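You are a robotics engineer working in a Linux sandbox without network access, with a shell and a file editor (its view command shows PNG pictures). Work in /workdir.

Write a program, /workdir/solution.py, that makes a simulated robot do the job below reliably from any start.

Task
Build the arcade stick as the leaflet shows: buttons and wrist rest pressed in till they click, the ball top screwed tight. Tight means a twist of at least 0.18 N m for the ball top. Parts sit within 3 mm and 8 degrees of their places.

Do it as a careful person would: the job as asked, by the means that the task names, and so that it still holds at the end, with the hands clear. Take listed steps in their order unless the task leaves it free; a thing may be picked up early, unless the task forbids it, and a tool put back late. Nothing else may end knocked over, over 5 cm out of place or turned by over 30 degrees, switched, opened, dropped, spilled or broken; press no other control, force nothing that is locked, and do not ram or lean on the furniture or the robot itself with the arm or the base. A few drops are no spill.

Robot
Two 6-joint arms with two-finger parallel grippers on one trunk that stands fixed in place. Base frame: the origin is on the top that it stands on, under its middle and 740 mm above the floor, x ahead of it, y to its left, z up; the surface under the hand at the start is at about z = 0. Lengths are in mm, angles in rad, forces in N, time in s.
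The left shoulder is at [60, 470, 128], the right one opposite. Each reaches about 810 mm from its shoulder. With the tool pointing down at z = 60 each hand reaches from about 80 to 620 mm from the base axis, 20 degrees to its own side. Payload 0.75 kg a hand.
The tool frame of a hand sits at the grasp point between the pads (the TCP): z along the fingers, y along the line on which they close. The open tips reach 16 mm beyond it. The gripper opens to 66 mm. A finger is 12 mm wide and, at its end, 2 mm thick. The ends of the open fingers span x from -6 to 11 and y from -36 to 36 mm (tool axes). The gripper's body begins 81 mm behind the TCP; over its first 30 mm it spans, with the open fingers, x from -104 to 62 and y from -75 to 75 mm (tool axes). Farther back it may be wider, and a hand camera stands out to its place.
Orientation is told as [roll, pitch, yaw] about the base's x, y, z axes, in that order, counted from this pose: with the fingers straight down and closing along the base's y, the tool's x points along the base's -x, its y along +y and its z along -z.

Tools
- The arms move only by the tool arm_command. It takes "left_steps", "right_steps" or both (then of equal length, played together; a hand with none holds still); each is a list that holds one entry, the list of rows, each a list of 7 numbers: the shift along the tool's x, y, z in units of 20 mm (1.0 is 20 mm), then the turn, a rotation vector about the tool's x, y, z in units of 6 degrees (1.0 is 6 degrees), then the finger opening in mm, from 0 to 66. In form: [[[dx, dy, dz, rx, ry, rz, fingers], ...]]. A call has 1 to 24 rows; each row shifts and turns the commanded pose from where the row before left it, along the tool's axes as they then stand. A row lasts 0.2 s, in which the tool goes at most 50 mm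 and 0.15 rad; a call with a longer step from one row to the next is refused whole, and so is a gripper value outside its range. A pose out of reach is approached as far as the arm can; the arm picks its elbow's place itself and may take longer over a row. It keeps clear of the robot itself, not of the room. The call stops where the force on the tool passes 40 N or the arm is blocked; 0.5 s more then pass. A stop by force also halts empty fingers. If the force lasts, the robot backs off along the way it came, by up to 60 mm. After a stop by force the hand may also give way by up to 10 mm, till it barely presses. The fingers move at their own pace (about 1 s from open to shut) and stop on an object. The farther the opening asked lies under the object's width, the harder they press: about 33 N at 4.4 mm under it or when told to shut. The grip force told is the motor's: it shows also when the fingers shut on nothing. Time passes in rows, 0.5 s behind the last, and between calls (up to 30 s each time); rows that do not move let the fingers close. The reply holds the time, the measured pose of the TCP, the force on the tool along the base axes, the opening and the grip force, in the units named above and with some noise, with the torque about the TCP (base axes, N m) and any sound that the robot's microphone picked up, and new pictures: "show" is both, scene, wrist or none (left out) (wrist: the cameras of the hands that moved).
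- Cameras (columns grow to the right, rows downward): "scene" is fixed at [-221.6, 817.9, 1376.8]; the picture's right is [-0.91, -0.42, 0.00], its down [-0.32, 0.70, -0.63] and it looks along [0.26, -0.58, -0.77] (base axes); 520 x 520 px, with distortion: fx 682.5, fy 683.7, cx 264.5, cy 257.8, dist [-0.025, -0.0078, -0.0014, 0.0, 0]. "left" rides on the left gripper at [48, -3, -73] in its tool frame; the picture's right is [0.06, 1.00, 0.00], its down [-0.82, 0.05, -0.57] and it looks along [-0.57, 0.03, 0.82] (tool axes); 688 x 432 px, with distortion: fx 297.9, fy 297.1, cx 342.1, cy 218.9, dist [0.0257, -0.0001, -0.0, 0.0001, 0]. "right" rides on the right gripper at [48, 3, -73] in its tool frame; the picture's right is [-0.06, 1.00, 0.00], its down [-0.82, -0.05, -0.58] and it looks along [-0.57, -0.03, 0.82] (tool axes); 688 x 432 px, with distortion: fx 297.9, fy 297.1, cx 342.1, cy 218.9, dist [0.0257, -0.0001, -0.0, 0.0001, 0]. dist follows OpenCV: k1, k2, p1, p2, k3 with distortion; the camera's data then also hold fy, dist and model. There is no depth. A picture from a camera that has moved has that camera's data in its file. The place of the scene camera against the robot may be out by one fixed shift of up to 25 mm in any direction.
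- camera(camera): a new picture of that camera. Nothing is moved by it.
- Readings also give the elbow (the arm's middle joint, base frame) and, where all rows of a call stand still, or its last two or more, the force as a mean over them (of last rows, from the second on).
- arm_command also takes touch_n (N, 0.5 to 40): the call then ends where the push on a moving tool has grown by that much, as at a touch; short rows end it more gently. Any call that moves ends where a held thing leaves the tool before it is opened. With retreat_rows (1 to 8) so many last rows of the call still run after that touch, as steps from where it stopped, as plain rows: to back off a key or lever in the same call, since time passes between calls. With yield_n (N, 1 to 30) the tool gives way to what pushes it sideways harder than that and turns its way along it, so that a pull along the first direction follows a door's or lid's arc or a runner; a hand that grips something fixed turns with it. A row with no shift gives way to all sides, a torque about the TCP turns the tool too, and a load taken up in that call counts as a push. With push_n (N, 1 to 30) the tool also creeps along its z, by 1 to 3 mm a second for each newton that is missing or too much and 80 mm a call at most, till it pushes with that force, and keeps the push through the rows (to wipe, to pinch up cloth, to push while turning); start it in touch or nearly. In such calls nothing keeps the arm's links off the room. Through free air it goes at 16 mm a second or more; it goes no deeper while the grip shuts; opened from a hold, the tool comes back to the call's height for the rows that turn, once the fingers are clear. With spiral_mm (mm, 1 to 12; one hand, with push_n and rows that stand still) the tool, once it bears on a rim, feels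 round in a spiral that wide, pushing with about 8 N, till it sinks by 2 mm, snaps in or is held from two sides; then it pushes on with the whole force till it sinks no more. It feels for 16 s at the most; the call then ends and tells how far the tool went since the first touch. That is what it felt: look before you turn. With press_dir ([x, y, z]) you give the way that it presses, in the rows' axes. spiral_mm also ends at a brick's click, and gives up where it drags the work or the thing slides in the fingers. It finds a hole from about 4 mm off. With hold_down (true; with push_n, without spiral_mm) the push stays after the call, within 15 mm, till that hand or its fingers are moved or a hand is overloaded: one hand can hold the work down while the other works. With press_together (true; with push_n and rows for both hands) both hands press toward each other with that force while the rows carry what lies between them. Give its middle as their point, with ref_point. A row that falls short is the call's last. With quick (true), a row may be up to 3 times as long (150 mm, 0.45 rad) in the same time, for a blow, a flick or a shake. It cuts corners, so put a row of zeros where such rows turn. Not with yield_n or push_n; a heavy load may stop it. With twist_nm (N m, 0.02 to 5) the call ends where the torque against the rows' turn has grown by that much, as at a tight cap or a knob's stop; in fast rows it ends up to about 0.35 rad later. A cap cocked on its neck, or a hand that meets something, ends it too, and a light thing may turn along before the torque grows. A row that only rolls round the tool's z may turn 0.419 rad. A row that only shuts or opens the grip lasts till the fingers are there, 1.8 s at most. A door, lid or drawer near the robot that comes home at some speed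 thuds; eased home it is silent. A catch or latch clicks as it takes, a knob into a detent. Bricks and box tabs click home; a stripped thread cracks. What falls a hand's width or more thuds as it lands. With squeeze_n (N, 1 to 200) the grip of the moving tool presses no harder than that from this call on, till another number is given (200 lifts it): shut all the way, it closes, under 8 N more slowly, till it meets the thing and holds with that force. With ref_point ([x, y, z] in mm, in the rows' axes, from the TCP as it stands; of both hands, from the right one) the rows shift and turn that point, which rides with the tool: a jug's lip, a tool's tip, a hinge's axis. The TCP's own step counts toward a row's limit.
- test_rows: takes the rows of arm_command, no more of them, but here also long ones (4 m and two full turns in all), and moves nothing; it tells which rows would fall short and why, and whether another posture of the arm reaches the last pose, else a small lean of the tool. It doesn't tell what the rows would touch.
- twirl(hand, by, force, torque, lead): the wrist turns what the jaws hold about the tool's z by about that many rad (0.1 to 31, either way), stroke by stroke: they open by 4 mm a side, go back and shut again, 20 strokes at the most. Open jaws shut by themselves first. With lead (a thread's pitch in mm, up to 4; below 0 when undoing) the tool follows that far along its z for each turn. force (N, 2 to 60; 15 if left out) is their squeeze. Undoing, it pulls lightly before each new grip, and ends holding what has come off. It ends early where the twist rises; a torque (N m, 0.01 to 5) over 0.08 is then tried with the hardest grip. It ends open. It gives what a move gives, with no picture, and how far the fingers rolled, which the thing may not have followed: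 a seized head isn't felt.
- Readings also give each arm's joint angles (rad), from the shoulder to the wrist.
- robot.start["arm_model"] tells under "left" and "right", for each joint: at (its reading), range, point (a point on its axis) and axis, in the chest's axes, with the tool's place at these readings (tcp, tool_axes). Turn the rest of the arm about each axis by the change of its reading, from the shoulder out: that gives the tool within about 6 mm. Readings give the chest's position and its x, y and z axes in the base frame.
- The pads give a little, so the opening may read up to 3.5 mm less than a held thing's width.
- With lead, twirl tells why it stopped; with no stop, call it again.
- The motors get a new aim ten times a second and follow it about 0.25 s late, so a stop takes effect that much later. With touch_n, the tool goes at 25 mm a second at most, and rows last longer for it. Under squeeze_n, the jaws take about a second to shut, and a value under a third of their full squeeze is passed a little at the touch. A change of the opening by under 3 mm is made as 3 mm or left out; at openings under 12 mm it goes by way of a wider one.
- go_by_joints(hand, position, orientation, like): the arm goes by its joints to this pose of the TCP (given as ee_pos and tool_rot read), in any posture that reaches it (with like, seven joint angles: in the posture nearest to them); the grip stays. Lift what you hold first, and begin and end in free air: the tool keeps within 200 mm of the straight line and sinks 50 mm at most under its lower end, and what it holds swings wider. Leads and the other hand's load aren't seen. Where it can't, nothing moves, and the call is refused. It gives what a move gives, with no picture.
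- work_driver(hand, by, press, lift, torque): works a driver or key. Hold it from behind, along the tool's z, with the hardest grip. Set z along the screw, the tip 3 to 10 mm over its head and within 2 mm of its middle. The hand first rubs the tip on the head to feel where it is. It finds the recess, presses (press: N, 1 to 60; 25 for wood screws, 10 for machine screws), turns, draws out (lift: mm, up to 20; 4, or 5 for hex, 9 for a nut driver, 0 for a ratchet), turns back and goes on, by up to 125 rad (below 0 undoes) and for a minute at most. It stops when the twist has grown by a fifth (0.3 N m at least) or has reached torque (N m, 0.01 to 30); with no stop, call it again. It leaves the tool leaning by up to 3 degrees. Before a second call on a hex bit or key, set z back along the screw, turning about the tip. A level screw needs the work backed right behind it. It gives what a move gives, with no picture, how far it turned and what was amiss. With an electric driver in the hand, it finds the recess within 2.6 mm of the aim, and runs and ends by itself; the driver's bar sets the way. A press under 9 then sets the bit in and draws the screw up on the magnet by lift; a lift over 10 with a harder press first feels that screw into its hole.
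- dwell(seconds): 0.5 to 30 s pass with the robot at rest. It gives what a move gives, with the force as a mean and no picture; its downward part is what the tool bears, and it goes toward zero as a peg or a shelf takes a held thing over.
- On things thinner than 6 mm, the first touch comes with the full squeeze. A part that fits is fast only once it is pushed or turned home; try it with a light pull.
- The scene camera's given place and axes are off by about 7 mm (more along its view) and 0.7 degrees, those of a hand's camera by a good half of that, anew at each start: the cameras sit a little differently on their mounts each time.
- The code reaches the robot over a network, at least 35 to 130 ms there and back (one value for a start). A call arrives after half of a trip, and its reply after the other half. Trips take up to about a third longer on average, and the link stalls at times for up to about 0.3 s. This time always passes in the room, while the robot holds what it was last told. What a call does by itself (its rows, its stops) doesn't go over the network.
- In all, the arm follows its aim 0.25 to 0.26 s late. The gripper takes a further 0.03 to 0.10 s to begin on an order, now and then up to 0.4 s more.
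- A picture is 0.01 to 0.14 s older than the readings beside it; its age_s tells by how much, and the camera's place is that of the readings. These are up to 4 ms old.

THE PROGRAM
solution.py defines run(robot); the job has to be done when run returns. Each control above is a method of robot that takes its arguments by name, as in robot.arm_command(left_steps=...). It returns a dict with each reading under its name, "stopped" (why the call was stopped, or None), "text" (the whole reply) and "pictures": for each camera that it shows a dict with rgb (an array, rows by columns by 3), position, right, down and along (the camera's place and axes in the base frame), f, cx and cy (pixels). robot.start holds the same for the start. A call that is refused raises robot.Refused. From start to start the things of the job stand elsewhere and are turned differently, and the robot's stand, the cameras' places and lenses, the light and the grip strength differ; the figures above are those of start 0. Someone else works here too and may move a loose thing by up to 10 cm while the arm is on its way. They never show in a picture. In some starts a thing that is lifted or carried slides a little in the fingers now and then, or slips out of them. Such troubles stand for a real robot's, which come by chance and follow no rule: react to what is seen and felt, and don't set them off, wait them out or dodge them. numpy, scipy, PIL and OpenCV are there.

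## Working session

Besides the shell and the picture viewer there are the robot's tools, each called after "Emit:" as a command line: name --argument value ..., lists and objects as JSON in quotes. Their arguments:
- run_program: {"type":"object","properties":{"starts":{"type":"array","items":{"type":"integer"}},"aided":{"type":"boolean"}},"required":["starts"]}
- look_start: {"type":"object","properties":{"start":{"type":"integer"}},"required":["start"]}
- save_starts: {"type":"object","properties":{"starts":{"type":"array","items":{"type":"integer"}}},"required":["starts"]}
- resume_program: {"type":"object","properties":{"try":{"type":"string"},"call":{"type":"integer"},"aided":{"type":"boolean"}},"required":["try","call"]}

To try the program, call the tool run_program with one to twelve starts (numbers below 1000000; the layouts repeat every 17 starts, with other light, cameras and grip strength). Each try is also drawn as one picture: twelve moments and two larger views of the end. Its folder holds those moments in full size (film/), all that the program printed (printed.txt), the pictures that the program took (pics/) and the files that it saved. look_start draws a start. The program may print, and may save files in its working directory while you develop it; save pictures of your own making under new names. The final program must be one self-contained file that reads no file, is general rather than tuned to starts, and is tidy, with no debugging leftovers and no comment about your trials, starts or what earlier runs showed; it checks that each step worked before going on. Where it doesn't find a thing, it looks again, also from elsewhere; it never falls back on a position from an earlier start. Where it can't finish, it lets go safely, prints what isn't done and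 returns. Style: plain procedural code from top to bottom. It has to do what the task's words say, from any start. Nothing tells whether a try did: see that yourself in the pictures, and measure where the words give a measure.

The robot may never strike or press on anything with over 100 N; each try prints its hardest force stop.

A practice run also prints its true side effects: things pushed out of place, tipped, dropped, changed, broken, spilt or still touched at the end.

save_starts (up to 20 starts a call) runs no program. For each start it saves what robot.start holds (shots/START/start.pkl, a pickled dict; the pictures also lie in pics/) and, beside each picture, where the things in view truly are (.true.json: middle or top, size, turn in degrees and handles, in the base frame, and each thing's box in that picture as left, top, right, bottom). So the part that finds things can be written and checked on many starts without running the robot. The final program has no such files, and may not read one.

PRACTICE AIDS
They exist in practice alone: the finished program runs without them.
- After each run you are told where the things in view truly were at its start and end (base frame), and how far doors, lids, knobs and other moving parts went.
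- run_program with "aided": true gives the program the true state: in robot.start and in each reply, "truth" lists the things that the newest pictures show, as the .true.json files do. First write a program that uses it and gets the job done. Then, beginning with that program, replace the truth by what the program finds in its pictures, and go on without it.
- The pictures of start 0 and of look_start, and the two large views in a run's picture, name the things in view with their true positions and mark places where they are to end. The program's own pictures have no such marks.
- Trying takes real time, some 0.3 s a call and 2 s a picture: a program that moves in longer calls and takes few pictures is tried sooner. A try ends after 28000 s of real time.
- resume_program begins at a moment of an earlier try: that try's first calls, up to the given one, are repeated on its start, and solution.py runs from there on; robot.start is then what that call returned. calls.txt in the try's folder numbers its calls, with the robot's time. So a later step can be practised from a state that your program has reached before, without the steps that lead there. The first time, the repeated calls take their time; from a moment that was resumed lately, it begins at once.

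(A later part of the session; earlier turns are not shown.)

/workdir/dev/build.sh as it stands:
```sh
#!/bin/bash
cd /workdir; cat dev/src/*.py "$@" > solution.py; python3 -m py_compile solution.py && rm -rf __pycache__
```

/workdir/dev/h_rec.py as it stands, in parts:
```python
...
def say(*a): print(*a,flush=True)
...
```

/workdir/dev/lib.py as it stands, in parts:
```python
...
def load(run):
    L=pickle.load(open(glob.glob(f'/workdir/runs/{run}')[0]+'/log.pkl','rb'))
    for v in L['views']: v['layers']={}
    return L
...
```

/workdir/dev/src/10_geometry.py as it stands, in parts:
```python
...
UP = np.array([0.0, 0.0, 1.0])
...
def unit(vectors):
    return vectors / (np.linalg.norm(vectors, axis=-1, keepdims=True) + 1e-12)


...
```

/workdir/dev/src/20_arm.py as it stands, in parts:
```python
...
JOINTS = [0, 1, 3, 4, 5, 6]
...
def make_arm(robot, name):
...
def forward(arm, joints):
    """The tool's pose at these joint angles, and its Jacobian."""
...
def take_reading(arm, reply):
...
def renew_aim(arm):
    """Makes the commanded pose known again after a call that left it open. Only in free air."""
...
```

```bash
cd /workdir; cat dev/t8.py dev/t9.py; cat dev/h_y.py; cat runs/025_start3/printed.txt | head -60
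```

```text
exec(open('/workdir/dev/lib.py').read())
np.set_printoptions(precision=2)
D=[]
for r in('024_start7','024_start2'):
    L=load(r); M=[m for m in L['moves'] if m['arm']=='right' and m['ok'] and not m['adrift'] and m['goal'] is not None and abs(m['F'][2])<4 and not m['o']]
    D.append(M)
for j in range(6):
    print('joint',j)
    for lo,hi in((0,.5),(.5,3),(3,8),(8,20),(20,60),(60,3000)):
        s=''
        for sg in(1,-1):
            x=np.array([(m['aim']-m['q1'])[j]*1e3 for M in D for m in M if lo<=sg*(m['q1']-m['q0'])[j]*1e3<hi])
            if len(x): s+=f" {'+' if sg>0 else '-'} n{len(x):3d} {x.mean():6.1f} sd{x.std():4.1f} |"
        print('  ',lo,hi,s)
    ac=[]
    for M in D:
        x=[((m['aim']-m['q1'])[j]*1e3,np.sign((m['q1']-m['q0'])[j]),m['call']) for m in M if abs((m['q1']-m['q0'])[j])>0.003]
        x=np.array(x); e=x[:,0].copy()
        for sg in(1,-1): e[x[:,1]==sg]-=e[x[:,1]==sg].mean()
        ac.append([np.corrcoef(e[k:],e[:-k])[0,1] for k in(1,2,3,5,10)])
    print('   autocorr',np.array(ac))
exec(open('/workdir/dev/lib.py').read())
L=load('024_start7'); M=[m for m in L['moves'] if m['arm']=='right']
prev=None
for m in M:
    if 700<=m['call']<=722 or 633<=m['call']<=639:
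        print(m['call'],m['n'],'daim',((m['aim']-prev['aim'])*1e3),'moved',(m['q1']-m['q0'])*1e3,'lag',(m['aim']-m['q1'])*1e3, 'lead6',m['lead'][:,5]*1e3)
    prev=m
def experiment(robot):
    arm=make_arm(robot,'right'); np.set_printoptions(precision=4)
    renew_aim(arm)
    def show(r):
        take_reading(arm,r); rough=np.array(r['right_joint angles'])[JOINTS]
        say(r['right_ee_pos'],r['right_tool_rot'],rough,((arm['joints']-rough)*1000).round(1),(forward(arm,rough)[0]-arm['read'])[:3,3].round(2))
    for i in range(8): show(robot.dwell(seconds=0.5))
    for i in range(8): show(robot.arm_command(right_steps=[still_rows(arm,2)]))
    for i in range(4):
        r=robot.camera(camera='right'); p=r['pictures']['right']; say(p['position'],p['right'],p['along'],r.get('right_tool_rot'))
    for i in range(8): show(robot.arm_command(right_steps=[[[0,0,0.25,0,0,0,66]]+still_rows(arm,1)]))
[340.9, -239.6, 231.2] [-0.007, 0.014, 0.005] [0.686 0.023 1.534 0.003 1.6   0.681] [-0.7 -0.4 -0.4  0.9  1.4 -1.5] [ 0.12  0.21 -0.26]
[340.9, -239.5, 231.3] [-0.007, 0.014, 0.005] [0.686 0.023 1.534 0.003 1.6   0.681] [-0.5 -0.1 -1.   0.9  1.7 -1.3] [ 0.12  0.11 -0.36]
[340.9, -239.5, 231.4] [-0.007, 0.012, 0.005] [0.686 0.023 1.532 0.003 1.6   0.681] [ 0.2 -1.2  1.9 -0.3  0.3 -0.6] [0.42 0.36 0.13]
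[341.0, -239.5, 231.5] [-0.007, 0.012, 0.005] [0.686 0.023 1.532 0.003 1.6   0.681] [-0.  -0.9  1.2 -0.3  0.7 -0.8] [0.32 0.36 0.03]
[340.9, -239.3, 231.4] [-0.007, 0.012, 0.005] [0.686 0.023 1.532 0.003 1.602 0.681] [ 0.6 -0.8  1.4 -0.3 -1.6 -0.2] [ 0.11 -0.09  0.14]
[340.9, -239.3, 231.5] [-0.007, 0.012, 0.005] [0.686 0.023 1.532 0.003 1.602 0.681] [ 0.6 -0.8  1.  -0.3 -1.3 -0.2] [ 0.11 -0.09  0.04]
[340.9, -239.3, 231.5] [-0.007, 0.012, 0.005] [0.686 0.023 1.532 0.003 1.602 0.681] [ 0.6 -0.8  1.  -0.3 -1.3 -0.2] [ 0.11 -0.09  0.04]
[340.9, -239.3, 231.6] [-0.007, 0.012, 0.005] [0.686 0.023 1.532 0.003 1.602 0.681] [ 0.6 -0.7  0.7 -0.3 -0.9 -0.2] [ 0.11 -0.09 -0.06]
[340.9, -239.3, 231.6] [-0.007, 0.012, 0.005] [0.686 0.023 1.532 0.003 1.602 0.681] [ 0.6 -0.7  0.7 -0.3 -0.9 -0.2] [ 0.11 -0.09 -0.06]
[341.0, -239.2, 231.7] [-0.007, 0.012, 0.005] [0.686 0.023 1.531 0.003 1.602 0.681] [ 0.6 -0.3  0.8 -0.3 -0.5 -0.2] [ 0.17 -0.07  0.14]
[341.0, -239.2, 231.7] [-0.007, 0.012, 0.005] [0.686 0.023 1.531 0.003 1.602 0.681] [ 0.6 -0.3  0.8 -0.3 -0.5 -0.2] [ 0.17 -0.07  0.14]
[341.0, -239.2, 231.7] [-0.007, 0.012, 0.005] [0.686 0.023 1.531 0.003 1.602 0.681] [ 0.6 -0.3  0.8 -0.3 -0.5 -0.2] [ 0.17 -0.07  0.14]
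[341.0, -239.2, 231.8] [-0.007, 0.012, 0.005] [0.686 0.023 1.531 0.003 1.602 0.681] [ 0.6 -0.3  0.4 -0.3 -0.2 -0.2] [ 0.17 -0.07  0.04]
[341.0, -239.2, 231.8] [-0.007, 0.012, 0.005] [0.686 0.023 1.531 0.003 1.602 0.681] [ 0.6 -0.3  0.4 -0.3 -0.2 -0.2] [ 0.17 -0.07  0.04]
[341.0, -239.2, 231.8] [-0.007, 0.012, 0.005] [0.686 0.023 1.531 0.003 1.602 0.681] [ 0.6 -0.3  0.4 -0.3 -0.2 -0.2] [ 0.17 -0.07  0.04]
[341.0, -239.2, 231.8] [-0.007, 0.012, 0.005] [0.686 0.023 1.531 0.003 1.602 0.681] [ 0.6 -0.3  0.4 -0.3 -0.2 -0.2] [ 0.17 -0.07  0.04]
[ 293.6 -236.6  305.4] [ 0.0543  0.9985 -0.0072] [ 0.5639 -0.0366 -0.8251] None
[ 293.6 -236.6  305.4] [ 0.0543  0.9985 -0.0072] [ 0.5639 -0.0366 -0.8251] None
[ 293.6 -236.6  305.4] [ 0.0543  0.9985 -0.0072] [ 0.5639 -0.0366 -0.8251] None
[ 293.6 -236.6  305.4] [ 0.0543  0.9985 -0.0072] [ 0.5639 -0.0366 -0.8251] None
[341.7, -238.7, 229.3] [-0.004, 0.009, 0.005] [0.686 0.023 1.539 0.003 1.59  0.681] [ 0.2 -0.3  0.8  0.1 -0.7 -0.6] [ 0.11 -0.04  0.13]
[341.1, -238.9, 223.2] [-0.007, 0.012, 0.005] [0.686 0.023 1.56  0.003 1.573 0.681] [ 1.1  0.6 -0.9 -0.3  0.4  0.2] [ 0.08 -0.36 -0.06]
[341.3, -239.0, 218.4] [-0.005, 0.011, 0.005] [0.686 0.023 1.576 0.003 1.555 0.681] [ 0.  -0.2 -0.   0.6  0.2 -0.9] [ 0.12 -0.07 -0.07]
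[340.9, -239.4, 213.4] [-0.007, 0.012, 0.005] [0.686 0.023 1.592 0.003 1.539 0.681] [ 0.4 -0.1  0.6 -0.3  1.5 -0.6] [0.38 0.22 0.13]
[340.7, -239.5, 208.2] [-0.005, 0.01, 0.005] [0.686 0.023 1.609 0.003 1.522 0.681] [ 0.3 -1.7  2.9 -0.  -2.  -0.6] [0.37 0.15 0.24]
[341.1, -239.3, 205.0] [-0.004, 0.009, 0.005] [0.686 0.023 1.621 0.003 1.508 0.681] [-0.  -0.5  0.1  0.1  0.2 -1. ] [ 0.1   0.05 -0.16]
[341.1, -238.7, 200.2] [-0.002, 0.007, 0.005] [0.686 0.023 1.637 0.003 1.489 0.681] [ 1.1  0.2 -0.7  0.4  0.5  0. ] [ 0.26 -0.41 -0.15]
[340.4, -239.6, 195.0] [-0.003, 0.009, 0.005] [0.686 0.023 1.653 0.003 1.473 0.681] [ 0.1 -0.4  1.4  0.9  1.2 -1.1] [0.6  0.19 0.27]
end 29 25.4 10
```

```bash
cd /workdir; cat > dev/t10.py <<'E'
exec(open('/workdir/dev/lib.py').read())
L=load(sys.argv[1]); a,b=int(sys.argv[2]),int(sys.argv[3]); prev={}
for m in L['moves']:
    if a<=m['call']<=b and m['arm'] in prev:
        p=prev[m['arm']]; arm=L['arms'][m['arm']]; t=forward(arm,m['q1']+arm['offsets'])[0]; s=''
        if m['goal'] is not None: g=forward(arm,m['goal']+arm['offsets'])[0]; s=f"miss{(t-g)[:3,3]}"
        c=forward(arm,m['aim']+arm['offsets'])[0]
        print(m['call'],m['by'][-2],m['n'],'dA',((m['aim']-p['aim'])*1e3).round().astype(int),'mv',((m['q1']-m['q0'])*1e3).round().astype(int),'lag',((m['aim']-m['q1'])*1e3).round().astype(int),'cart',(c-t)[:3,3],s,'F',m['F'])
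    prev[m['arm']]=m
E
python3 dev/t10.py 024_start2 320 362
```

```text
320 travel 2 dA [  0 -11 -11   0  21   0] mv [  1 -12 -14  -1  24   2] lag [  2 -23 -12   2  -1   0] cart [ 2.1  3.8 11.8] miss[-0.3 -0.   0.8] F [ 0.  -0.7 -2.6]
321 travel 9 dA [  69  646 -941  -29   26 1140] mv [  65  630 -937  -26   26 1133] lag [  5  -6 -16  -1  -1   7] cart [0.1 4.7 9.7] miss[ 1.  -2.  -4.3] F [-4.5 -5.2 -1.6]
322 travel 4 dA [   4   22  117   -3 -135   10] mv [   6   22  102   -7 -131   19] lag [ 4 -6 -1  2 -6 -2] cart [-0.9  2.9  4.2] miss[-0.3  0.3 -1.1] F [2.3 0.7 2. ]
324 pick 2 dA [ -5  10   0   4 -10  -9] mv [ -2  11   8   7 -18 -14] lag [ 1 -7 -9  0  3  3] cart [1.2 1.8 7.1] miss[-1.2  0.1 -3.7] F [0.5 1.2 1.6]
325 pick 7 dA [ -2  71 -43  -4 -42   5] mv [ -1  71 -38  -2 -32   6] lag [ -1  -7 -14  -3  -7   1] cart [4.3 3.8 9.8] miss[-1.2  0.3 -0. ] F [-4.  -5.4  1. ]
326 settle 3 dA [ -2  16  -6  -2 -12  -3] mv [ -1  16  -7  -4 -17  -1] lag [ -1  -7 -14  -1  -2   0] cart [3.7 3.  9.5] miss[0.5 0.6 0.3] F [-3.1 -4.5  0.3]
327 settle 3 dA [ 0  0 12  4  5  0] mv [ 0  1 -1 -2  0 -1] lag [-1 -8  0  4  2  1] cart [0.2 0.4 5. ] miss[0.8 0.5 0.1] F [0.5 1.1 0. ]
328 settle 5 dA [  0 -22   3   3   2   2] mv [-2  0  2 10 15 -1] lag [  1 -30   1  -2 -11   5] cart [ 2.9  3.6 18.8] miss[-1.6 -1.6 -1.2] F [1.9 2.5 0.3]
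329 settle 2 dA [  4  -2   1  -7 -11   2] mv [  2  -1   1 -13 -17   7] lag [  3 -31   2   4  -4   0] cart [ 0.3  4.  18.8] miss[ 1.1  0.2 -0.1] F [ 2.5  2.8 -1.2]
330 settle 2 dA [-2 -1  0  7  5 -5] mv [ 0 -2  5  0 -3  0] lag [  0 -31  -3  11   3  -6] cart [ 0.4  3.5 19.5] miss[ 0.6 -0.1 -0.5] F [ 4.4  4.9 -0.4]
331 settle 3 dA [ -1   0 -15   7   7  -5] mv [ -1   0 -10  11  17  -2] lag [  0 -31  -8   7  -6  -8] cart [ 3.   5.4 22.1] miss[-0.8  0.3  2. ] F [-1.8 -2.4 -3. ]
332 settle 6 dA [  0  24  14  -8 -11  -2] mv [  0   0  19   0 -23  -9] lag [  0  -6 -14   0   6  -1] cart [2.1 2.3 8.4] miss[-1.2 -0.2 -3.6] F [ 0.1 -0.9  0.6]
333 withdraw 9 dA [   6 -122   44    0   58    0] mv [  3 -92  33  -3  62  -1] lag [  2 -37  -3   3   2   0] cart [ 0.2  2.9 22.8] miss[ 0.2  0.7 -3. ] F [ 4.4  5.1 -1.1]
334 travel 7 dA [  86  154 -271 -223  257  913] mv [  85  120 -253 -214  255  907] lag [  3  -3 -20  -6   3   6] cart [1.6 3.5 8.5] miss[-1.5  0.5  2.6] F [-4.  -4.6  0.1]
336 pick 2 dA [ -4  10  -2  -9 -12   5] mv [  0   9  -3 -13  -8  12] lag [  0  -2 -19  -2   0  -2] cart [2.9 3.  7.5] miss[0.3 0.3 3.8] F [-2.9 -4.3  0.1]
337 pick 9 dA [-14  56  18   5 -60  -6] mv [-13  60   8   1 -61  -3] lag [ -1  -5 -10   1   1  -5] cart [1.9 1.7 6.4] miss[-1.2  0.3 -1.6] F [0.  0.9 1. ]
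338 settle 3 dA [ -5  12 -12   0 -11  -3] mv [ -5  14 -12   0  -5  -3] lag [ -1  -7 -10   1  -5  -4] cart [2.7 2.9 7.9] miss[0.4 0.5 1. ] F [-1.1 -2.2  0.9]
339 settle 4 dA [  0 -24  13   0  -6   0] mv [ 0  1  5  1 -3  0] lag [ -2 -33  -1   1  -7  -4] cart [ 3.4  3.3 20.5] miss[-0.3  0.3 -1.1] F [ 5.5  6.4 -0.5]
340 settle 2 dA [ 0 -4  4  0 -2  0] mv [ 0 -1  2  1  1 -1] lag [ -1 -35   1  -1 -11  -3] cart [ 3.7  3.8 21.5] miss[-0.6 -0.2 -1. ] F [ 1.5  0.3 -1.1]
341 settle 2 dA [ 0 -2  2 -3 -4  3] mv [ 0  0 -1 -1 -1  0] lag [ -1 -38   4  -3 -14   0] cart [ 4.   3.6 22.2] miss[-0.2  0.1 -0.7] F [3.5 5.7 0. ]
342 pick 3 dA [0 0 0 0 0 0] mv [  0  -1  11  -1 -13   0] lag [ -1 -37  -7  -1  -1   0] cart [ 3.8  3.7 25. ]  F [ 3.   4.1 -0.2]
343 withdraw 5 dA [  0 -14 -64   8  77 -24] mv [ -1 -10 -55   3  75 -19] lag [  0 -40 -17   4   1  -6] cart [ 3.   5.3 29.7] miss[ 0.2 -1.7 -7.9] F [ 0.8  0.7 -3.3]
344 travel 3 dA [   0 -110   30    5   91  -23] mv [   0 -110   17    7   96  -23] lag [  0 -40  -4   2  -3  -6] cart [ 1.   1.6 24.8] miss[-0.7  0.  -2.7] F [ 4.7  4.6 -0.5]
345 travel 20 dA [ -390  -755  1204   553  -199 -2886] mv [ -392  -769  1193   550  -198 -2885] lag [  2 -26   7   5  -4  -7] cart [-1.5  0.6  6.9] miss[4.3 0.9 6.5] F [ 3.3  2.8 -0.7]
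346 travel 3 dA [  4  52  32  10 -48 -17] mv [  0  28  38   9 -46 -23] lag [ 5 -1  1  6 -6 -2] cart [-0.6  2.6  0.4] miss[ 0.6 -0.6  2.3] F [ 1.  -0.1  1.9]
348 insert 2 dA [-16  12 -12  11   0 -16] mv [-11  13   1   8  -2 -13] lag [  0  -2 -12   9  -4  -4] cart [3.5 3.8 4. ] miss[-0.1 -0.6 -0.1] F [-2.7 -0.9  0. ]
349 settle 2 dA [  0  15  23   6 -24 -10] mv [  0  14   9   9 -20 -14] lag [ 1 -2  2  6 -7  1] cart [0.3 1.4 0.3] miss[-0.   0.4  0.9] F [-0.4  0.7  2.1]
350 settle 2 dA [ 0  1  1 -6 -2  5] mv [-1  3  3  1 -6 -2] lag [ 2 -3  0  0 -4  7] cart [0.4 0.7 1. ] miss[ 0.1  0.2 -0.9] F [0.  0.3 1.5]
351 settle 2 dA [  3 -25 -11  -4   6   6] mv [ 2 -6  0 -6  4 15] lag [  2 -23 -10   2  -2  -2] cart [ 3.6  3.4 10.2] miss[-0.2 -0.5  1. ] F [ 0.6  0.6 -2.4]
352 settle 2 dA [ 0 27 -2  7  0 -9] mv [  0   5   0   8  -1 -15] lag [  2  -1 -12   1  -1   4] cart [3.2 2.8 3.4] miss[-0.8  0.8 -0.4] F [-3. -1.  0.]
353 settle 2 dA [  0 -25  -1  -6   1   6] mv [ 0 -4  0 -6  0 12] lag [  2 -22 -13   1   1  -2] cart [ 3.9  3.5 10.5] miss[ 0.1 -0.1  0.8] F [ 0.3  0.8 -3.3]
354 settle 2 dA [ 0 26 -1  3  1 -6] mv [ 1 10 -7  0  5 -2] lag [ 2 -5 -7  5 -3 -6] cart [2.2 2.9 3.7] miss[ 0.7  0.6 -0.6] F [-1.8 -1.2 -1.3]
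355 settle 2 dA [ -3 -27  15   1  -6  -4] mv [-1 -9  4  1 -3 -4] lag [  0 -23   3   5  -6  -6] cart [0.9 1.2 7. ] miss[0.4 0.3 1.3] F [ 3.2  1.5 -0.4]
356 lower 5 dA [ 0 29  5  1 -8 -3] mv [  1   9   8   0 -12  -5] lag [-1 -3  0  6 -2 -5] cart [0.3 1.  1.1] miss[-0.3 -0.1 -1.3] F [-0.6 -0.2  0.8]
357 lower 2 dA [-1  3  0  2 -4 -1] mv [ 0  2  0  0  0 -1] lag [-1 -2  0  8 -6 -5] cart [1.  1.4 0.9] miss[-0.4 -0.3 -0. ] F [-2.2 -1.1  0. ]
358 lower 2 dA [ 0  4  4  3 -8 -3] mv [-1  5  0  6 -6 -4] lag [ 0 -4  4  5 -7 -4] cart [-0.   0.6  0.3] miss[0.5 0.8 0.4] F [0.3 1.4 1.8]
359 lower 3 dA [ 0  2  6 -6 -8 -1] mv [ 0  0  6  3 -8 -6] lag [ 0 -1  5 -4 -7  0] cart [ 0.3 -1.  -1.2] miss[-0.1  0.9  1. ] F [-0.4  2.1  4.2]
360 lower 3 dA [ 0  5  3 -4 -6  2] mv [ 5  7  5 -3 -7  2] lag [-5 -3  3 -5 -7  0] cart [ 1.7 -2.1 -0.4] miss[-1.3  1.  -0.7] F [-0.4  2.2  2.9]
361 insert 3 dA [0 0 0 0 0 0] mv [-1  0  1 -3 -7  8] lag [-4 -3  2 -1  0 -8] cart [ 0.4 -1.7  0.2]  F [-0.1  0.8  6.2]
362 withdraw 7 dA [  0 -84 -71 -19 114  51] mv [ -6 -62 -62 -22 118  38] lag [  2 -25  -7   1  -4   5] cart [ 2.7  2.5 10.2] miss[ 1.3 -2.7 -0.3] F [ 0.6  0.9 -3.9]
```

```bash
cd /workdir; cat > dev/t11.py <<'E'
exec(open('/workdir/dev/lib.py').read())
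np.set_printoptions(precision=2)
for r in('024_start7','024_start2'):
    L=load(r); M=[m for m in L['moves'] if m['arm']=='right' and m['ok'] and not m['adrift'] and m['goal'] is not None and abs(m['F'][2])<4 and not m['o']]
    lag=np.array([(m['aim']-m['q1'])*1e3 for m in M]); mv=np.array([(m['q1']-m['q0'])*1e3 for m in M]); 
    print(r,len(M))
    res=np.full(lag.shape,np.nan)
    for j in range(6):
        s=np.abs(mv[:,j])>3
        A=np.c_[np.ones(s.sum()),np.sign(mv[s,j])]
        c=np.linalg.lstsq(A,lag[s,j],rcond=None)[0]; e=lag[s,j]-A@c; res[s,j]=e
        B=np.c_[A,np.delete(lag[s],j,1)]
        c2=np.linalg.lstsq(B,lag[s,j],rcond=None)[0]; e2=lag[s,j]-B@c2
        print(j,s.sum(),c,e.std().round(2),c2,e2.std().round(2))
    import numpy.ma as ma
    print(ma.corrcoef(ma.masked_invalid(res).T).filled(0))
E
python3 dev/t11.py
```

```text
024_start7 497
0 160 [-0.38  1.1 ] 3.68 [ 0.17  1.23 -0.01  0.02  0.01 -0.03  0.44] 2.46
1 348 [-13.89  10.97] 7.43 [-17.12  11.14   0.06  -0.29  -0.46  -0.32  -0.27] 7.03
2 374 [-6.85  6.28] 6.31 [-10.68   5.45  -0.04  -0.12  -0.1   -0.82  -0.06] 3.83
3 207 [0.07 0.32] 3.76 [-1.22  0.4   0.02 -0.03 -0.02 -0.05 -0.4 ] 2.88
4 412 [-2.2   2.04] 5.39 [-6.31 -0.83 -0.11 -0.05 -0.49  0.01  0.1 ] 4.14
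5 275 [-1.64  1.67] 5.66 [-0.98  1.08  0.8   0.01  0.02 -0.61  0.07] 3.68
[[ 1.    0.06 -0.09 -0.48  0.    0.86]
 [ 0.06  1.   -0.26 -0.18 -0.04  0.07]
 [-0.09 -0.26  1.    0.16 -0.75 -0.13]
 [-0.48 -0.18  0.16  1.   -0.17 -0.81]
 [ 0.   -0.04 -0.75 -0.17  1.    0.14]
 [ 0.86  0.07 -0.13 -0.81  0.14  1.  ]]
024_start2 410
0 116 [0.26 1.08] 2.23 [ 0.54  0.98 -0.01  0.04  0.03  0.05  0.18] 2.02
1 259 [-15.29  10.7 ] 6.22 [-14.68  10.87  -0.11   0.02   0.04   0.38  -0.11] 5.9
2 293 [-6.71  5.84] 4.91 [-8.52  5.45  0.24 -0.04 -0.   -0.77 -0.02] 3.05
3 187 [1.1  1.66] 3.73 [ 0.71  1.2   0.05 -0.   -0.01  0.01 -0.43] 3.21
4 316 [-1.02  1.51] 4.53 [-3.37 -0.64 -0.06  0.05 -0.45 -0.04  0.07] 3.55
5 225 [-0.64  2.48] 3.85 [-0.45  1.56  0.41 -0.    0.   -0.46 -0.04] 3.15
[[ 1.   -0.2   0.1  -0.12  0.03  0.45]
 [-0.2   1.   -0.47  0.06  0.36 -0.05]
 [ 0.1  -0.47  1.   -0.01 -0.8  -0.01]
 [-0.12  0.06 -0.01  1.   -0.01 -0.56]
 [ 0.03  0.36 -0.8  -0.01  1.    0.  ]
 [ 0.45 -0.05 -0.01 -0.56  0.    1.  ]]
```

```bash
cd /workdir; python3 dev/t10.py 024_start7 690 730;  python3 dev/t10.py 024_start2 455 482
```

```text
690 settle 3 dA [ -3  -3 -15  -5   9  -2] mv [-1 -5 -1 -7  9 -2] lag [ -1 -30 -12   0  -2  -2] cart [ 7.2  0.1 16.6] miss[-1.  -0.8  0.7] F [ 1.1 -0.8 -2.4]
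691 settle 4 dA [ 0 25 -2  4 -6  0] mv [  0   7 -10   1  -2   0] lag [ -2 -13  -4   3  -6  -2] cart [3.7 0.1 6.6] miss[ 2.2 -0.2  0.2] F [-2.8  0.7  0. ]
692 settle 3 dA [  0 -25  18   2  -1   0] mv [-1 -3 13  7 -8 -4] lag [ -1 -34   1  -1   0   2] cart [ 2.8 -0.5 15. ] miss[-0.5  0.5 -1.9] F [ 5.2 -0.7 -1.7]
693 settle 3 dA [  0  -2 -15  -5   8   5] mv [-1 -4 -1 -7  7  6] lag [  0 -32 -12   0   1   1] cart [ 6.9  0.4 17.8] miss[-1.2 -1.  -0.1] F [ 2.1  0.2 -1.9]
694 pick 3 dA [0 0 0 0 0 0] mv [ 0 -2  0  0 -2  2] lag [ -1 -31 -13   0   3  -2] cart [ 6.3  0.3 17. ]  F [ 1.8  0.2 -0.6]
695 withdraw 5 dA [  0 -46 -35   0  81   0] mv [  0 -46 -37   0  83  -1] lag [  0 -31 -11   0   1  -1] cart [ 5.   0.1 16.6] miss[-0.5 -0.1  0.3] F [-0.8  0.5 -3.1]
696 travel 2 dA [  0 -37 -46   0  83   0] mv [ -1 -37 -49   0  84  -2] lag [  0 -31  -9  -1   0   1] cart [ 3.4  0.4 16.2] miss[ 0.3 -0.4  0.7] F [-0.3 -0.7 -2.7]
697 travel 13 dA [ 916  116 -296    0  203  127] mv [ 915   96 -298   -1  205  126] lag [  1 -10  -6   0  -2   2] cart [0.4 2.  6.9] miss[ 0.6 -0.2  0.3] F [-3.1 -3.9 -2.6]
699 insert 2 dA [  3 -36  43  -5 -39   2] mv [  1  -8  25  -2 -29  -1] lag [  3 -38  11  -2 -12   5] cart [-1.3  0.1 15. ] miss[ 0.6 -0.2 -1.1] F [3.8 6.  0.7]
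700 settle 2 dA [  2  -2  23  -1 -28   3] mv [  2  -2  25  -4 -32   3] lag [  3 -38  10   1  -8   5] cart [-1.8  0.2 15.4] miss[0.7 0.1 0.6] F [2.2 5.9 0.4]
701 settle 2 dA [0 0 2 4 0 0] mv [ 1 -4  4  0 -1  1] lag [  3 -34   7   5  -8   5] cart [-1.9  1.  14.4] miss[-0.1 -0.5  1.1] F [ 4.   4.5 -0.1]
702 settle 2 dA [ -5  26 -15   3   0   0] mv [-3  0  0  7 -3  1] lag [ 1 -8 -8  1 -5  4] cart [1.  2.8 6.3] miss[ 0.4 -0.1  1.2] F [-0.8 -1.9  0.5]
703 settle 2 dA [ 3  4 -3 -5  6 -4] mv [-1  5 -3 -4  4  0] lag [ 5 -9 -8  0 -3  0] cart [-0.6  3.3  6.5] miss[ 1.2 -0.8 -0.2] F [-3.1 -4.8 -0.8]
704 settle 2 dA [ 3  0  0  0  0 -1] mv [ 1  0  0  2 -1 -5] lag [ 7 -8 -8 -2 -2  4] cart [-1.3  3.7  6.5] miss[ 0.7 -0.4 -0.2] F [-1.9 -2.3 -0.6]
705 settle 2 dA [ 2  0  0 -2  0  5] mv [ 3  1 -1 -2  0  3] lag [ 7 -9 -7 -2 -2  5] cart [-1.1  3.5  6.6] miss[-0.1  0.2 -0.3] F [-0.5 -1.3  0.4]
706 settle 2 dA [  0 -25   0   0   0   0] mv [ 4 -5  0 -2 -4  4] lag [  3 -29  -8   0   2   1] cart [-0.5  2.  16.3] miss[-0.9  1.6  2. ] F [3.2 2.9 0.1]
707 lower 8 dA [-7 26 21  4 -7 -4] mv [-2  1 18  3 -4  0] lag [-2 -4 -4  1 -1 -2] cart [1.3 0.9 3. ] miss[-2.6 -1.8 -1.3] F [0.6 0.1 1.5]
708 lower 3 dA [ -2   7 -13  -2  -7  -3] mv [-2  6  0 -2 -7 -1] lag [ -2  -3 -17   0  -2  -5] cart [3.3 3.4 6.5] miss[-0.9 -1.4 -1.7] F [-1.9 -2.8  0.8]
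709 lower 2 dA [ 0  2 -1  2 -7 -2] mv [  0   9 -13   2   3  -1] lag [ -2 -10  -5   1 -12  -6] cart [2.6 2.7 6.2] miss[0.4 1.  0.4] F [-2.3 -4.8 -0.8]
710 lower 4 dA [  0 -26  26   0  -7  -1] mv [  1  -3  20  -1 -14  -4] lag [ -2 -33   1   2  -5  -4] cart [ 1.2  0.4 15.4] miss[-0.9 -1.  -1.9] F [ 3.8  5.2 -0.6]
711 lower 2 dA [ -1   0   4   1 -10   7] mv [ 0  0  1  2 -9  3] lag [ -3 -33   3   1  -6   1] cart [ 1.3 -0.2 14.7] miss[-0.3  0.3  0.1] F [3.6 5.1 0.8]
712 lower 6 dA [ 0 26  7  0 -8  0] mv [-3  0 10  2 -8  4] lag [ 0 -6  0 -1 -6 -3] cart [1.  0.9 2.9] miss[-0.2 -1.  -0.2] F [-1.1  0.7  0.4]
713 lower 3 dA [ 5  4  3 -3 -8 -4] mv [ 2  3  1 -3 -5 -2] lag [ 2 -5  2 -1 -9 -5] cart [-0.1  1.6  1.9] miss[-0.2 -0.2  0.8] F [0.7 0.9 1.4]
714 lower 3 dA [  0   3   6   0 -10  -2] mv [  0   3   9   0 -14  -5] lag [ 2 -5  0  0 -5 -2] cart [-0.1  1.5  2.6] miss[-0.1  0.1 -0.7] F [1.9 1.1 2.2]
715 lower 2 dA [ 0  2  3  0 -4  5] mv [-1  0  4  0 -4  0] lag [ 3 -3 -1  0 -5  4] cart [-0.2  1.8  1.9] miss[ 0.  -0.1  0.5] F [1.9 0.2 0.5]
716 lower 3 dA [ 0  4  4  0 -7  4] mv [  1   2   6   0 -10   1] lag [ 2 -1 -3  0 -2  7] cart [-0.2  1.5  1.5] miss[0.  0.2 0.2] F [1.2 1.3 1.9]
717 lower 3 dA [ 0  4  4  2 -5  3] mv [ 0  3  3  0 -5  7] lag [ 2  0 -3  2 -2  3] cart [-0.8  1.8  0.8] miss[0.2 0.1 0.4] F [1.3 0.8 1.8]
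718 lower 2 dA [ 0  4  4  1 -6 -7] mv [ 0  7  3  1 -7 -2] lag [ 3 -3 -1  3 -1 -2] cart [-1.2  1.6  1.8] miss[ 0.4  0.3 -1.1] F [1.9 1.2 2.2]
719 lower 2 dA [ 0  0  6  0 -6 -1] mv [ 1  3  0 -2 -1  1] lag [ 2 -6  4  4 -7 -3] cart [-1.4  1.4  1.6] miss[ 0.4  0.2 -0.1] F [0.9 0.6 1.6]
720 lower 4 dA [  0 -24  10   2 -12  -2] mv [-1 -1  5  5 -7 -4] lag [  4 -28   9   2 -12  -2] cart [-1.3  1.7 11. ] miss[0.2 0.4 1.4] F [ 2.8  4.4 -0.7]
721 lower 6 dA [  1  25  10  -5 -12   5] mv [  0   1  18  -2 -25   1] lag [ 5 -4  1 -2  1  2] cart [-1.8  0.7  1.4] miss[ 0.5  0.2 -1.5] F [1.8 0.9 1.8]
722 insert 3 dA [0 0 0 0 0 0] mv [ 1 -1  3  1  2  1] lag [ 3 -3 -2 -3 -1  2] cart [-0.4  1.4  2. ]  F [0.1 0.3 1.1]
723 withdraw 11 dA [   0  -71 -154    0  195    0] mv [   2  -43 -138   -3  191    0] lag [  2 -31 -18   0   3   2] cart [ 0.7  2.6 20.1] miss[-1.1 -1.3 -4.1] F [ 0.6  0.1 -2.2]
724 make_fast 3 dA [0 0 0 0 0 0] mv [ 0  0 -3  2  2  0] lag [  2 -31 -15  -2   1   2] cart [ 1.   2.1 19.4]  F [ 0.3  0.2 -2.1]
726 travel 10 dA [-574 -554  976    8 -397 -314] mv [-563 -567  962    6 -398 -301] lag [-10 -18  -1   0   1 -11] cart [ 1.9 -2.3  5.4] miss[-0.2  3.5  3.4] F [3.1 1.2 0. ]
728 pick 2 dA [ -7  35  12  -3 -16  -7] mv [-13  22  14   1 -18 -12] lag [-4 -5 -3 -4  3 -6] cart [ 1.5 -1.4  2.2] miss[-0.5  0.3 -1.6] F [-0.7 -0.6  0.6]
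729 pick 8 dA [   0   67   54   -3 -123    0] mv [  -7   65   47   -1 -113   -8] lag [ 2 -3  3 -6 -7  2] cart [ 0.5 -0.1  0.1] miss[ 1.1 -1.1  1.5] F [ 0.2 -0.2  1.6]
730 settle 3 dA [  7  17  13  -2 -31   7] mv [  3  19  13  -2 -34   3] lag [ 5 -6  4 -6 -4  6] cart [-0.4  0.6  0.8] miss[ 0.9 -0.6 -0. ] F [0.4 0.5 1.1]
455 travel 3 dA [  0 -77 -83   0 161   0] mv [  3 -79 -84  -2 163   6] lag [ -3 -17 -14   3  -2  -9] cart [4.7 1.9 8.9] miss[-1.  -0.1  0.9] F [ 0.  -0.3 -3.2]
456 travel 9 dA [ 522  611 -798    9  207  777] mv [ 521  598 -793   10  200  766] lag [ -1  -4 -18   2   5   3] cart [2.3 3.1 7.4] miss[-0.7  0.2 -4.6] F [-2.4 -3.7 -0.3]
458 insert 2 dA [  0 -24  17  -4  -7   9] mv [ 0 -1  0  0  2  4] lag [ -1 -27  -2  -2  -4   7] cart [ 1.4  0.9 13.4] miss[-0.3  0.3 -1.5] F [ 1.2  1.  -1.4]
459 settle 2 dA [  0  28  17  -1 -23   5] mv [  0   8  13  -1 -24  10] lag [-1 -7  3 -2 -4  2] cart [ 0.8 -0.3  2.6] miss[ 0.4  1.2 -0.8] F [-0.2  0.2  1.5]
460 settle 2 dA [  0 -24   8   0  -4  -8] mv [ 0  0 11 -3 -7  1] lag [ -1 -31   0   1  -1  -6] cart [ 0.7  0.6 14.7] miss[-0.1 -0.4 -3.7] F [ 2.2  2.4 -0.2]
461 settle 2 dA [  0  -6 -14   5   5  -6] mv [-1 -5 -1  4  3 -8] lag [  0 -33 -13   3   0  -4] cart [ 2.2  3.5 19.6] miss[-0.6 -0.3 -1.3] F [-0.3  1.1 -1.3]
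462 settle 2 dA [ 0 -2 -2  0  0  7] mv [ 1 -1 -5 -1  3  1] lag [ -1 -34 -10   3  -3   3] cart [ 2.1  3.  19.1] miss[-0.2  0.5  0.5] F [-0.1  0.9 -3.6]
463 settle 2 dA [-3 -1 14  0 -3  2] mv [-4 -3  2  4 -4  0] lag [  0 -32   1  -1  -2   5] cart [ 0.7  0.3 14.8] miss[ 0.7 -0.   1.1] F [3.  5.7 0.3]
464 settle 2 dA [ 5 26  1 -5  0  2] mv [ 0 -1  4 -2 -2  0] lag [ 4 -5 -2 -4  0  7] cart [-0.5  1.1  3.1] miss[ 0.5 -0.7  0.1] F [0.1 0.2 1.1]
465 settle 2 dA [  3   2 -13  -3   3   2] mv [ 4  1  0 -3  0  5] lag [  3  -4 -15  -4   3   4] cart [1.5 3.2 6.3] miss[-0.5  0.1 -0.3] F [-1.9 -4.2 -0.5]
466 lower 4 dA [ -5   3  16   0 -10  -8] mv [-1  4  2 -2 -3  2] lag [-1 -5  0 -2 -3 -5] cart [1.4 0.1 2.3] miss[ 0.1 -0.2 -0.1] F [-0.1  1.1  0.8]
467 lower 2 dA [ 0  2  5  4 -8 -4] mv [-1  1  7  0 -8 -1] lag [-1 -4 -2  1 -4 -8] cart [0.8 1.2 2.4] miss[ 0.1 -0.7 -0.1] F [0.4 0.4 1.5]
468 lower 2 dA [ 0  3  3  2 -7 -3] mv [ -1   4   3   2  -7 -13] lag [ 0 -5 -2  1 -3  1] cart [0.5 1.3 2.9] miss[ 0.4 -0.3 -0.7] F [0.7 0.7 1.7]
469 lower 2 dA [ 3  1  4  0 -6 12] mv [ 0  3  0  3 -4  4] lag [ 4 -7  2 -2 -5  9] cart [-0.7  1.4  2.9] miss[0.4 0.5 0. ] F [1.2 1.1 1.8]
470 lower 2 dA [ 1  0  8 -4 -9  6] mv [ 1  1  8 -2 -7 11] lag [ 4 -8  3 -5 -8  4] cart [-0.1  1.4  3. ] miss[-0.4 -0.1 -0.2] F [1.  0.7 1.5]
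471 lower 2 dA [ 0  3  5 -2 -9 -8] mv [  1   1   6  -4 -13   0] lag [ 3 -6  1 -2 -3 -4] cart [-0.4  1.   2.4] miss[ 0.4  0.4 -0.1] F [0.4 1.1 1.7]
472 lower 2 dA [-5  3  3  5 -4 -5] mv [ -1   0   9   2 -11  -3] lag [-1 -3 -5  1  4 -6] cart [0.6 0.4 2.6] miss[ 0.3  0.1 -0.1] F [0.  0.4 1.9]
473 lower 2 dA [  0   6 -10   1   2  -3] mv [ 0  7 -1 -1  1 -1] lag [ -1  -4 -13   3   5  -7] cart [1.8 2.4 5.7] miss[ 0.1 -0.1 -0.8] F [-2.6 -3.1  0.7]
474 lower 3 dA [  0   1  15   2 -10  -1] mv [ -1   0   6   3  -9 -12] lag [ 0 -3 -5  2  3  3] cart [0.2 0.9 2.9] miss[ 0.1 -0.2 -0.4] F [-0.7  0.4  0.9]
475 lower 2 dA [ 3  3  3 -5 -5 13] mv [ 0  3  2 -1 -3 10] lag [ 3 -3 -4 -3  1  6] cart [-0.1  1.4  2.5] miss[ 0.1 -0.5  0.1] F [0.8 0.1 1.8]
476 lower 2 dA [ 1  3  4  0 -8  0] mv [ 1  3  5 -2 -8  3] lag [ 3 -3 -5 -1  1  3] cart [-0.3  1.9  2.9] miss[ 0.  -0.5 -0.5] F [0.7 1.1 1.2]
477 lower 2 dA [ 0  2  3  2 -6 -5] mv [ 1  2  4  0 -5  1] lag [ 2 -2 -6  2  1 -4] cart [0.1 2.  2.7] miss[-0.6 -0.1  0. ] F [ 0.8 -0.6  1.8]
478 lower 3 dA [-4  3  3  2 -7 -5] mv [ 1  4  1  0 -5  0] lag [-3 -3 -3  3 -2 -9] cart [1.5 0.7 2.4] miss[-0.5  0.5  0.2] F [0.6 0.1 1.2]
479 lower 2 dA [-2  2  6  2 -9 -5] mv [ -4   2   6   3  -9 -14] lag [-1 -4 -3  1 -1  0] cart [1.  1.1 2.8] miss[ 0.5 -0.5 -0.4] F [0.6 1.  0.7]
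480 insert 3 dA [0 0 0 0 0 0] mv [0 2 0 0 1 0] lag [-1 -6 -4  2 -2  0] cart [1.1 1.4 4. ]  F [-0.4 -0.2  0.8]
481 withdraw 11 dA [   0  -72 -133    0  179    5] mv [  -1  -45 -124    0  177    5] lag [  0 -34 -13   1  -1   0] cart [ 1.5  2.8 19.9] miss[ 0.3 -0.4 -3.3] F [ 0.3  0.1 -1.6]
482 make_fast 3 dA [0 0 0 0 0 0] mv [ 0 -3 -1  1  0  1] lag [  0 -30 -13   0  -1  -1] cart [ 1.8  2.5 18.2]  F [ 1.2  1.8 -1.1]
```

```bash
cd /workdir; cat > dev/h_y.py <<'E'
def experiment(robot):
    G['limit']=1000
    arm=make_arm(robot,'right'); np.set_printoptions(precision=1)
    renew_aim(arm)
    def go(rows):
        take_reading(arm,robot.arm_command(right_steps=[rows])); return arm['read'][:3,3].copy()
    def row(x=0,y=0,z=0): return [x/20,y/20,z/20,0,0,0,66]
    for rep in range(2):
        P=[go([row(y=0.3),row()]) for i in range(20)]; say('fwd',np.array(P)[:,1],np.array(P)[:,0])
        P=[go([row(y=-0.3),row()]) for i in range(20)]; say('back',np.array(P)[:,1],np.array(P)[:,0])
    P=[go([row(y=s*10),row()]) for i in range(8) for s in(1,-1)]; say('pingpong',np.array(P)[::2].T,np.array(P)[1::2].T)
    P=[go([row(y=s*2)]*5+[row()]) for i in range(8) for s in(1,-1)]; say('pingpong5',np.array(P)[::2].T,np.array(P)[1::2].T)
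    P=[go([row(y=s*10),row(y=0.01),row(y=-0.01),row(y=0.01),row(y=-0.01),row()]) for i in range(8) for s in(1,-1)]; say('pingpong tiny',np.array(P)[::2].T,np.array(P)[1::2].T)
    P=[go([row(z=s*10),row()]) for i in range(8) for s in(1,-1)]; say('pingpong z',np.array(P)[::2].T,np.array(P)[1::2].T)
    P=[go([row(y=s*0.01),row()]) for i in range(8) for s in(1,-1)]; say('tiny',np.array(P).T)
E
dev/build.sh dev/h_rec.py dev/h_y.py
```

```text
(no output)
```

Emit:
run_program --starts '[3]' --aided true

```text
start 3: the program ran to its end; ended at 184 s after 161 calls; force stops 0; side effects: none; picture: runs/026_start3/film.png
truly, at the start (base frame, mm): arcade stick case middle [310.0, -150.0, 44.0], turned -90.0 degrees; lever sleeve middle [488.0, -171.0, 13.0], turned 124.0 degrees; dust disc middle [312.0, -372.0, 28.0], turned -110.0 degrees; arcade button middle [448.0, 20.0, 12.0], turned -73.0 degrees; arcade button middle [154.0, -133.0, 12.0], turned -10.0 degrees; arcade button middle [160.0, -19.0, 12.0], turned -60.0 degrees; arcade button middle [346.0, 39.0, 12.0], turned -177.0 degrees; arcade button middle [295.0, 115.0, 12.0], turned 42.0 degrees; arcade button middle [377.0, 109.0, 12.0], turned 118.0 degrees; menu button middle [439.0, -54.0, 12.0], turned 1.0 degrees; menu button middle [146.0, 138.0, 12.0], turned -163.0 degrees; wrist rest middle [459.0, -252.0, 8.0], turned -95.0 degrees; ball top middle [433.0, -196.0, 17.0], turned -111.0 degrees; solid state drive middle [325.0, 232.0, 54.0], turned -90.0 degrees; solid state drive middle [325.0, 275.0, 54.0], turned -90.0 degrees; peg holder middle [312.0, -372.0, 17.0], turned -110.0 degrees
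truly, at the end (base frame, mm): arcade stick case middle [310.0, -150.0, 44.0], turned -90.0 degrees; lever sleeve middle [488.0, -171.0, 13.0], turned 124.0 degrees; dust disc middle [312.0, -372.0, 28.0], turned -110.0 degrees; arcade button middle [448.0, 20.0, 12.0], turned -73.0 degrees; arcade button middle [154.0, -133.0, 12.0], turned -10.0 degrees; arcade button middle [160.0, -19.0, 12.0], turned -60.0 degrees; arcade button middle [346.0, 39.0, 12.0], turned -177.0 degrees; arcade button middle [295.0, 115.0, 12.0], turned 42.0 degrees; arcade button middle [377.0, 109.0, 12.0], turned 118.0 degrees; menu button middle [439.0, -54.0, 12.0], turned 1.0 degrees; menu button middle [146.0, 138.0, 12.0], turned -163.0 degrees; wrist rest middle [459.0, -252.0, 8.0], turned -95.0 degrees; ball top middle [433.0, -196.0, 17.0], turned -111.0 degrees; solid state drive middle [325.0, 232.0, 54.0], turned -90.0 degrees; solid state drive middle [325.0, 275.0, 54.0], turned -90.0 degrees; peg holder middle [312.0, -372.0, 17.0], turned -110.0 degrees
7.6] [340.3 340.3 340.3 340.3 340.4 340.4 340.4 340.4 340.4 341.2 341.1 341.1 341.1 341.5 341.4 341.3 341.3 341.3 341.2 341.2]
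fwd [-237.7 -237.8 -237.8 -237.9 -237.9 -237.9 -237.9 -237.7 -237.7 -237.7 -237.6 -237.6 -237.4 -237.4 -236.5 -236.4 -236.4 -236.3 -236.2 -235. ] [341.1 341.1 341.1 341.  341.  341.  341.  340.9 340.9 340.9 340.9 340.9 340.9 340.9 340.3 340.4 340.4 340.5 340.5 339.8]
back [-234.9 -234.9 -234.8 -234.8 -234.7 -234.8 -234.8 -234.8 -234.9 -234.9 -235.8 -235.9 -235.9 -236.8 -236.9 -237.  -237.1 -237.9 -238.  -238. ] [339.9 340.  340.  340.1 340.1 340.2 340.2 340.2 340.2 340.2 340.6 340.6 340.6 341.3 341.1 341.1 341.  341.1 341.1 341. ]
pingpong [[ 340.5  339.7  339.4  339.7  340.1  339.8  340.1  339.8]
 [-231.2 -231.3 -231.3 -231.4 -230.7 -230.7 -230.6 -230.6]
 [ 231.7  231.2  231.1  231.3  231.5  231.5  232.4  232.4]] [[ 342.4  341.7  341.6  342.2  342.   342.   341.9  342.4]
 [-237.2 -237.8 -237.6 -237.1 -236.7 -237.3 -237.3 -237. ]
 [ 228.3  227.8  227.5  228.6  227.9  228.1  229.   229.1]]
pingpong5 [[ 340.1  339.9  339.7  340.   340.3  340.   340.4  340.5]
 [-231.5 -231.1 -231.5 -231.2 -230.7 -231.9 -231.6 -231.3]
 [ 231.9  232.   232.2  231.9  232.4  231.9  231.6  231.9]] [[ 342.4  341.4  341.2  341.3  342.   341.1  341.5  341.6]
 [-237.6 -236.9 -237.2 -236.9 -237.3 -237.1 -237.3 -237.5]
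 [ 228.6  228.6  228.1  228.4  228.2  227.9  228.3  228.2]]
pingpong tiny [[ 340.4  340.5  340.2  340.   339.9  340.   339.6  340.1]
 [-230.9 -231.3 -231.3 -231.  -230.7 -230.8 -230.8 -231.8]
 [ 232.   232.2  231.8  231.9  231.7  231.7  231.5  231.7]] [[ 341.5  342.   341.9  341.5  341.8  341.7  341.3  341.4]
 [-237.4 -237.9 -237.5 -237.4 -237.4 -237.2 -237.6 -237.3]
 [ 227.7  227.7  228.6  227.6  228.2  228.   228.3  228.6]]
pingpong z [[ 341.7  341.8  341.4  341.6  341.7  341.2  341.2  341.5]
 [-238.  -237.9 -238.3 -238.3 -238.5 -238.4 -238.5 -238.6]
 [ 218.6  219.1  218.8  219.   219.3  219.2  219.7  221.1]] [[ 340.7  340.9  340.3  340.2  340.7  339.9  340.5  340.2]
 [-239.1 -239.  -239.  -239.5 -239.4 -239.5 -239.3 -239.6]
 [ 224.4  225.6  224.6  224.9  225.9  225.   226.2  225.2]]
tiny [[ 340.3  340.3  340.3  340.3  340.5  340.5  340.6  340.5  340.5  340.5  340.5  340.7  340.7  340.7  340.7  340.7]
 [-239.6 -239.5 -239.5 -239.5 -239.7 -239.7 -239.7 -239.5 -239.5 -239.5 -239.5 -239.4 -239.4 -239.4 -239.4 -239.4]
 [ 225.5  225.7  225.9  226.2  226.7  226.9  227.1  227.2  227.4  227.6  227.7  227.8  227.9  228.   228.2  228.3]]
end 161 183.7 44
```

```bash
cd /workdir; cat > dev/h_y.py <<'E'
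def experiment(robot):
    G['limit']=1000
    arm=make_arm(robot,'right'); np.set_printoptions(precision=1)
    renew_aim(arm)
    def go(rows):
        take_reading(arm,robot.arm_command(right_steps=[rows])); return np.array(arm['reply']['right_joint angles'])[JOINTS],arm['joints'].copy()
    def row(x=0,y=0,z=0,r=0,p=0,q=0): return [x/20,y/20,z/20,q/6,p/6,r/6,66]
    w=unit((arm['read'][:3,3]-arm['points'][0])*(1,1,0)); t=np.cross(UP,w); t=arm['read'][:3,:3].T@t
    for name,extra in(('plain',[]),('roll',[row(r=2),row(r=-2)]),('plain',[]),('z',[row(z=3),row(z=-3)])):
      for s in(1,-1):
        P=[go([row(*(s*0.25*t))]+extra+[row()]) for i in range(18)]; say(name,s,(np.array(P)[:,1,0]-0.68)*1e3)
    for s in(1,-1):
        P=[go([row(r=s*0.1),row()]) for i in range(18)]; say('j6',s,(np.array(P)[:,0,5]-0.68)*1e3)
E
dev/build.sh dev/h_rec.py dev/h_y.py
```

```text
(no output)
```

Emit:
run_program --starts '[3]' --aided true

```text
start 3: the program ran to its end; ended at 207 s after 181 calls; force stops 0; side effects: none; picture: runs/027_start3/film.png
truly, at the start (base frame, mm): arcade stick case middle [310.0, -150.0, 44.0], turned -90.0 degrees; lever sleeve middle [488.0, -171.0, 13.0], turned 124.0 degrees; dust disc middle [312.0, -372.0, 28.0], turned -110.0 degrees; arcade button middle [448.0, 20.0, 12.0], turned -73.0 degrees; arcade button middle [154.0, -133.0, 12.0], turned -10.0 degrees; arcade button middle [160.0, -19.0, 12.0], turned -60.0 degrees; arcade button middle [346.0, 39.0, 12.0], turned -177.0 degrees; arcade button middle [295.0, 115.0, 12.0], turned 42.0 degrees; arcade button middle [377.0, 109.0, 12.0], turned 118.0 degrees; menu button middle [439.0, -54.0, 12.0], turned 1.0 degrees; menu button middle [146.0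, 138.0, 12.0], turned -163.0 degrees; wrist rest middle [459.0, -252.0, 8.0], turned -95.0 degrees; ball top middle [433.0, -196.0, 17.0], turned -111.0 degrees; solid state drive middle [325.0, 232.0, 54.0], turned -90.0 degrees; solid state drive middle [325.0, 275.0, 54.0], turned -90.0 degrees; peg holder middle [312.0, -372.0, 17.0], turned -110.0 degrees
truly, at the end (base frame, mm): arcade stick case middle [310.0, -150.0, 44.0], turned -90.0 degrees; lever sleeve middle [488.0, -171.0, 13.0], turned 124.0 degrees; dust disc middle [312.0, -372.0, 28.0], turned -110.0 degrees; arcade button middle [448.0, 20.0, 12.0], turned -73.0 degrees; arcade button middle [154.0, -133.0, 12.0], turned -10.0 degrees; arcade button middle [160.0, -19.0, 12.0], turned -60.0 degrees; arcade button middle [346.0, 39.0, 12.0], turned -177.0 degrees; arcade button middle [295.0, 115.0, 12.0], turned 42.0 degrees; arcade button middle [377.0, 109.0, 12.0], turned 118.0 degrees; menu button middle [439.0, -54.0, 12.0], turned 1.0 degrees; menu button middle [146.0, 138.0, 12.0], turned -163.0 degrees; wrist rest middle [459.0, -252.0, 8.0], turned -95.0 degrees; ball top middle [433.0, -196.0, 17.0], turned -111.0 degrees; solid state drive middle [325.0, 232.0, 54.0], turned -90.0 degrees; solid state drive middle [325.0, 275.0, 54.0], turned -90.0 degrees; peg holder middle [312.0, -372.0, 17.0], turned -110.0 degrees
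plain 1 [ 6.1  5.5  6.5  6.5  6.5  6.7  7.1 10.6 10.8 10.8 11.2 11.2 10.7 13.7 13.7 13.9 17.  17.2]
plain -1 [17.2 17.2 17.4 17.9 17.9 17.9 17.8 17.8 17.5 14.6 14.6 14.6 12.2 12.  12.  10.2  9.9  9.9]
roll 1 [ 9.9  9.6  9.1  9.6  9.8  9.6 10.3  9.7 10.2 10.8 11.2 11.1 11.7 12.7 13.1 16.2 16.6 16.5]
roll -1 [16.6 16.8 16.8 16.8 16.8 16.6 16.6 16.4 13.2 13.2 13.2 13.  11.7 11.7 11.6  9.5  8.7  8.6]
plain 1 [ 8.6  8.6  8.4  8.4  8.4  9.4  9.8  9.2  9.2  9.4 12.7 12.7 12.9 12.9 13.  16.  16.  16.2]
plain -1 [16.2 16.9 17.1 17.1 17.1 17.1 16.9 16.9 16.9 14.  13.8 13.1 13.3 11.3 11.2 11.2  8.9  8.7]
z 1 [ 8.6  8.4  8.4  8.7  8.7  8.7 10.  10.  11.  10.6 11.  11.7 12.1 13.1 13.8 15.4 15.8 16. ]
z -1 [16.3 16.5 16.5 16.5 16.5 16.5 16.3 13.7 13.9 14.  13.8 11.3 11.1 11.  10.9  8.9  8.9  8.6]
j6 1 [ 4.  4.  4.  8.  8. 11. 11. 11. 15. 15. 18. 18. 22. 22. 25. 25. 25. 27.]
j6 -1 [27. 27. 27. 27. 27. 27. 27. 20. 20. 20. 20. 20. 11. 11. 11. 11.  2.  2.]
end 181 206.7 51
```

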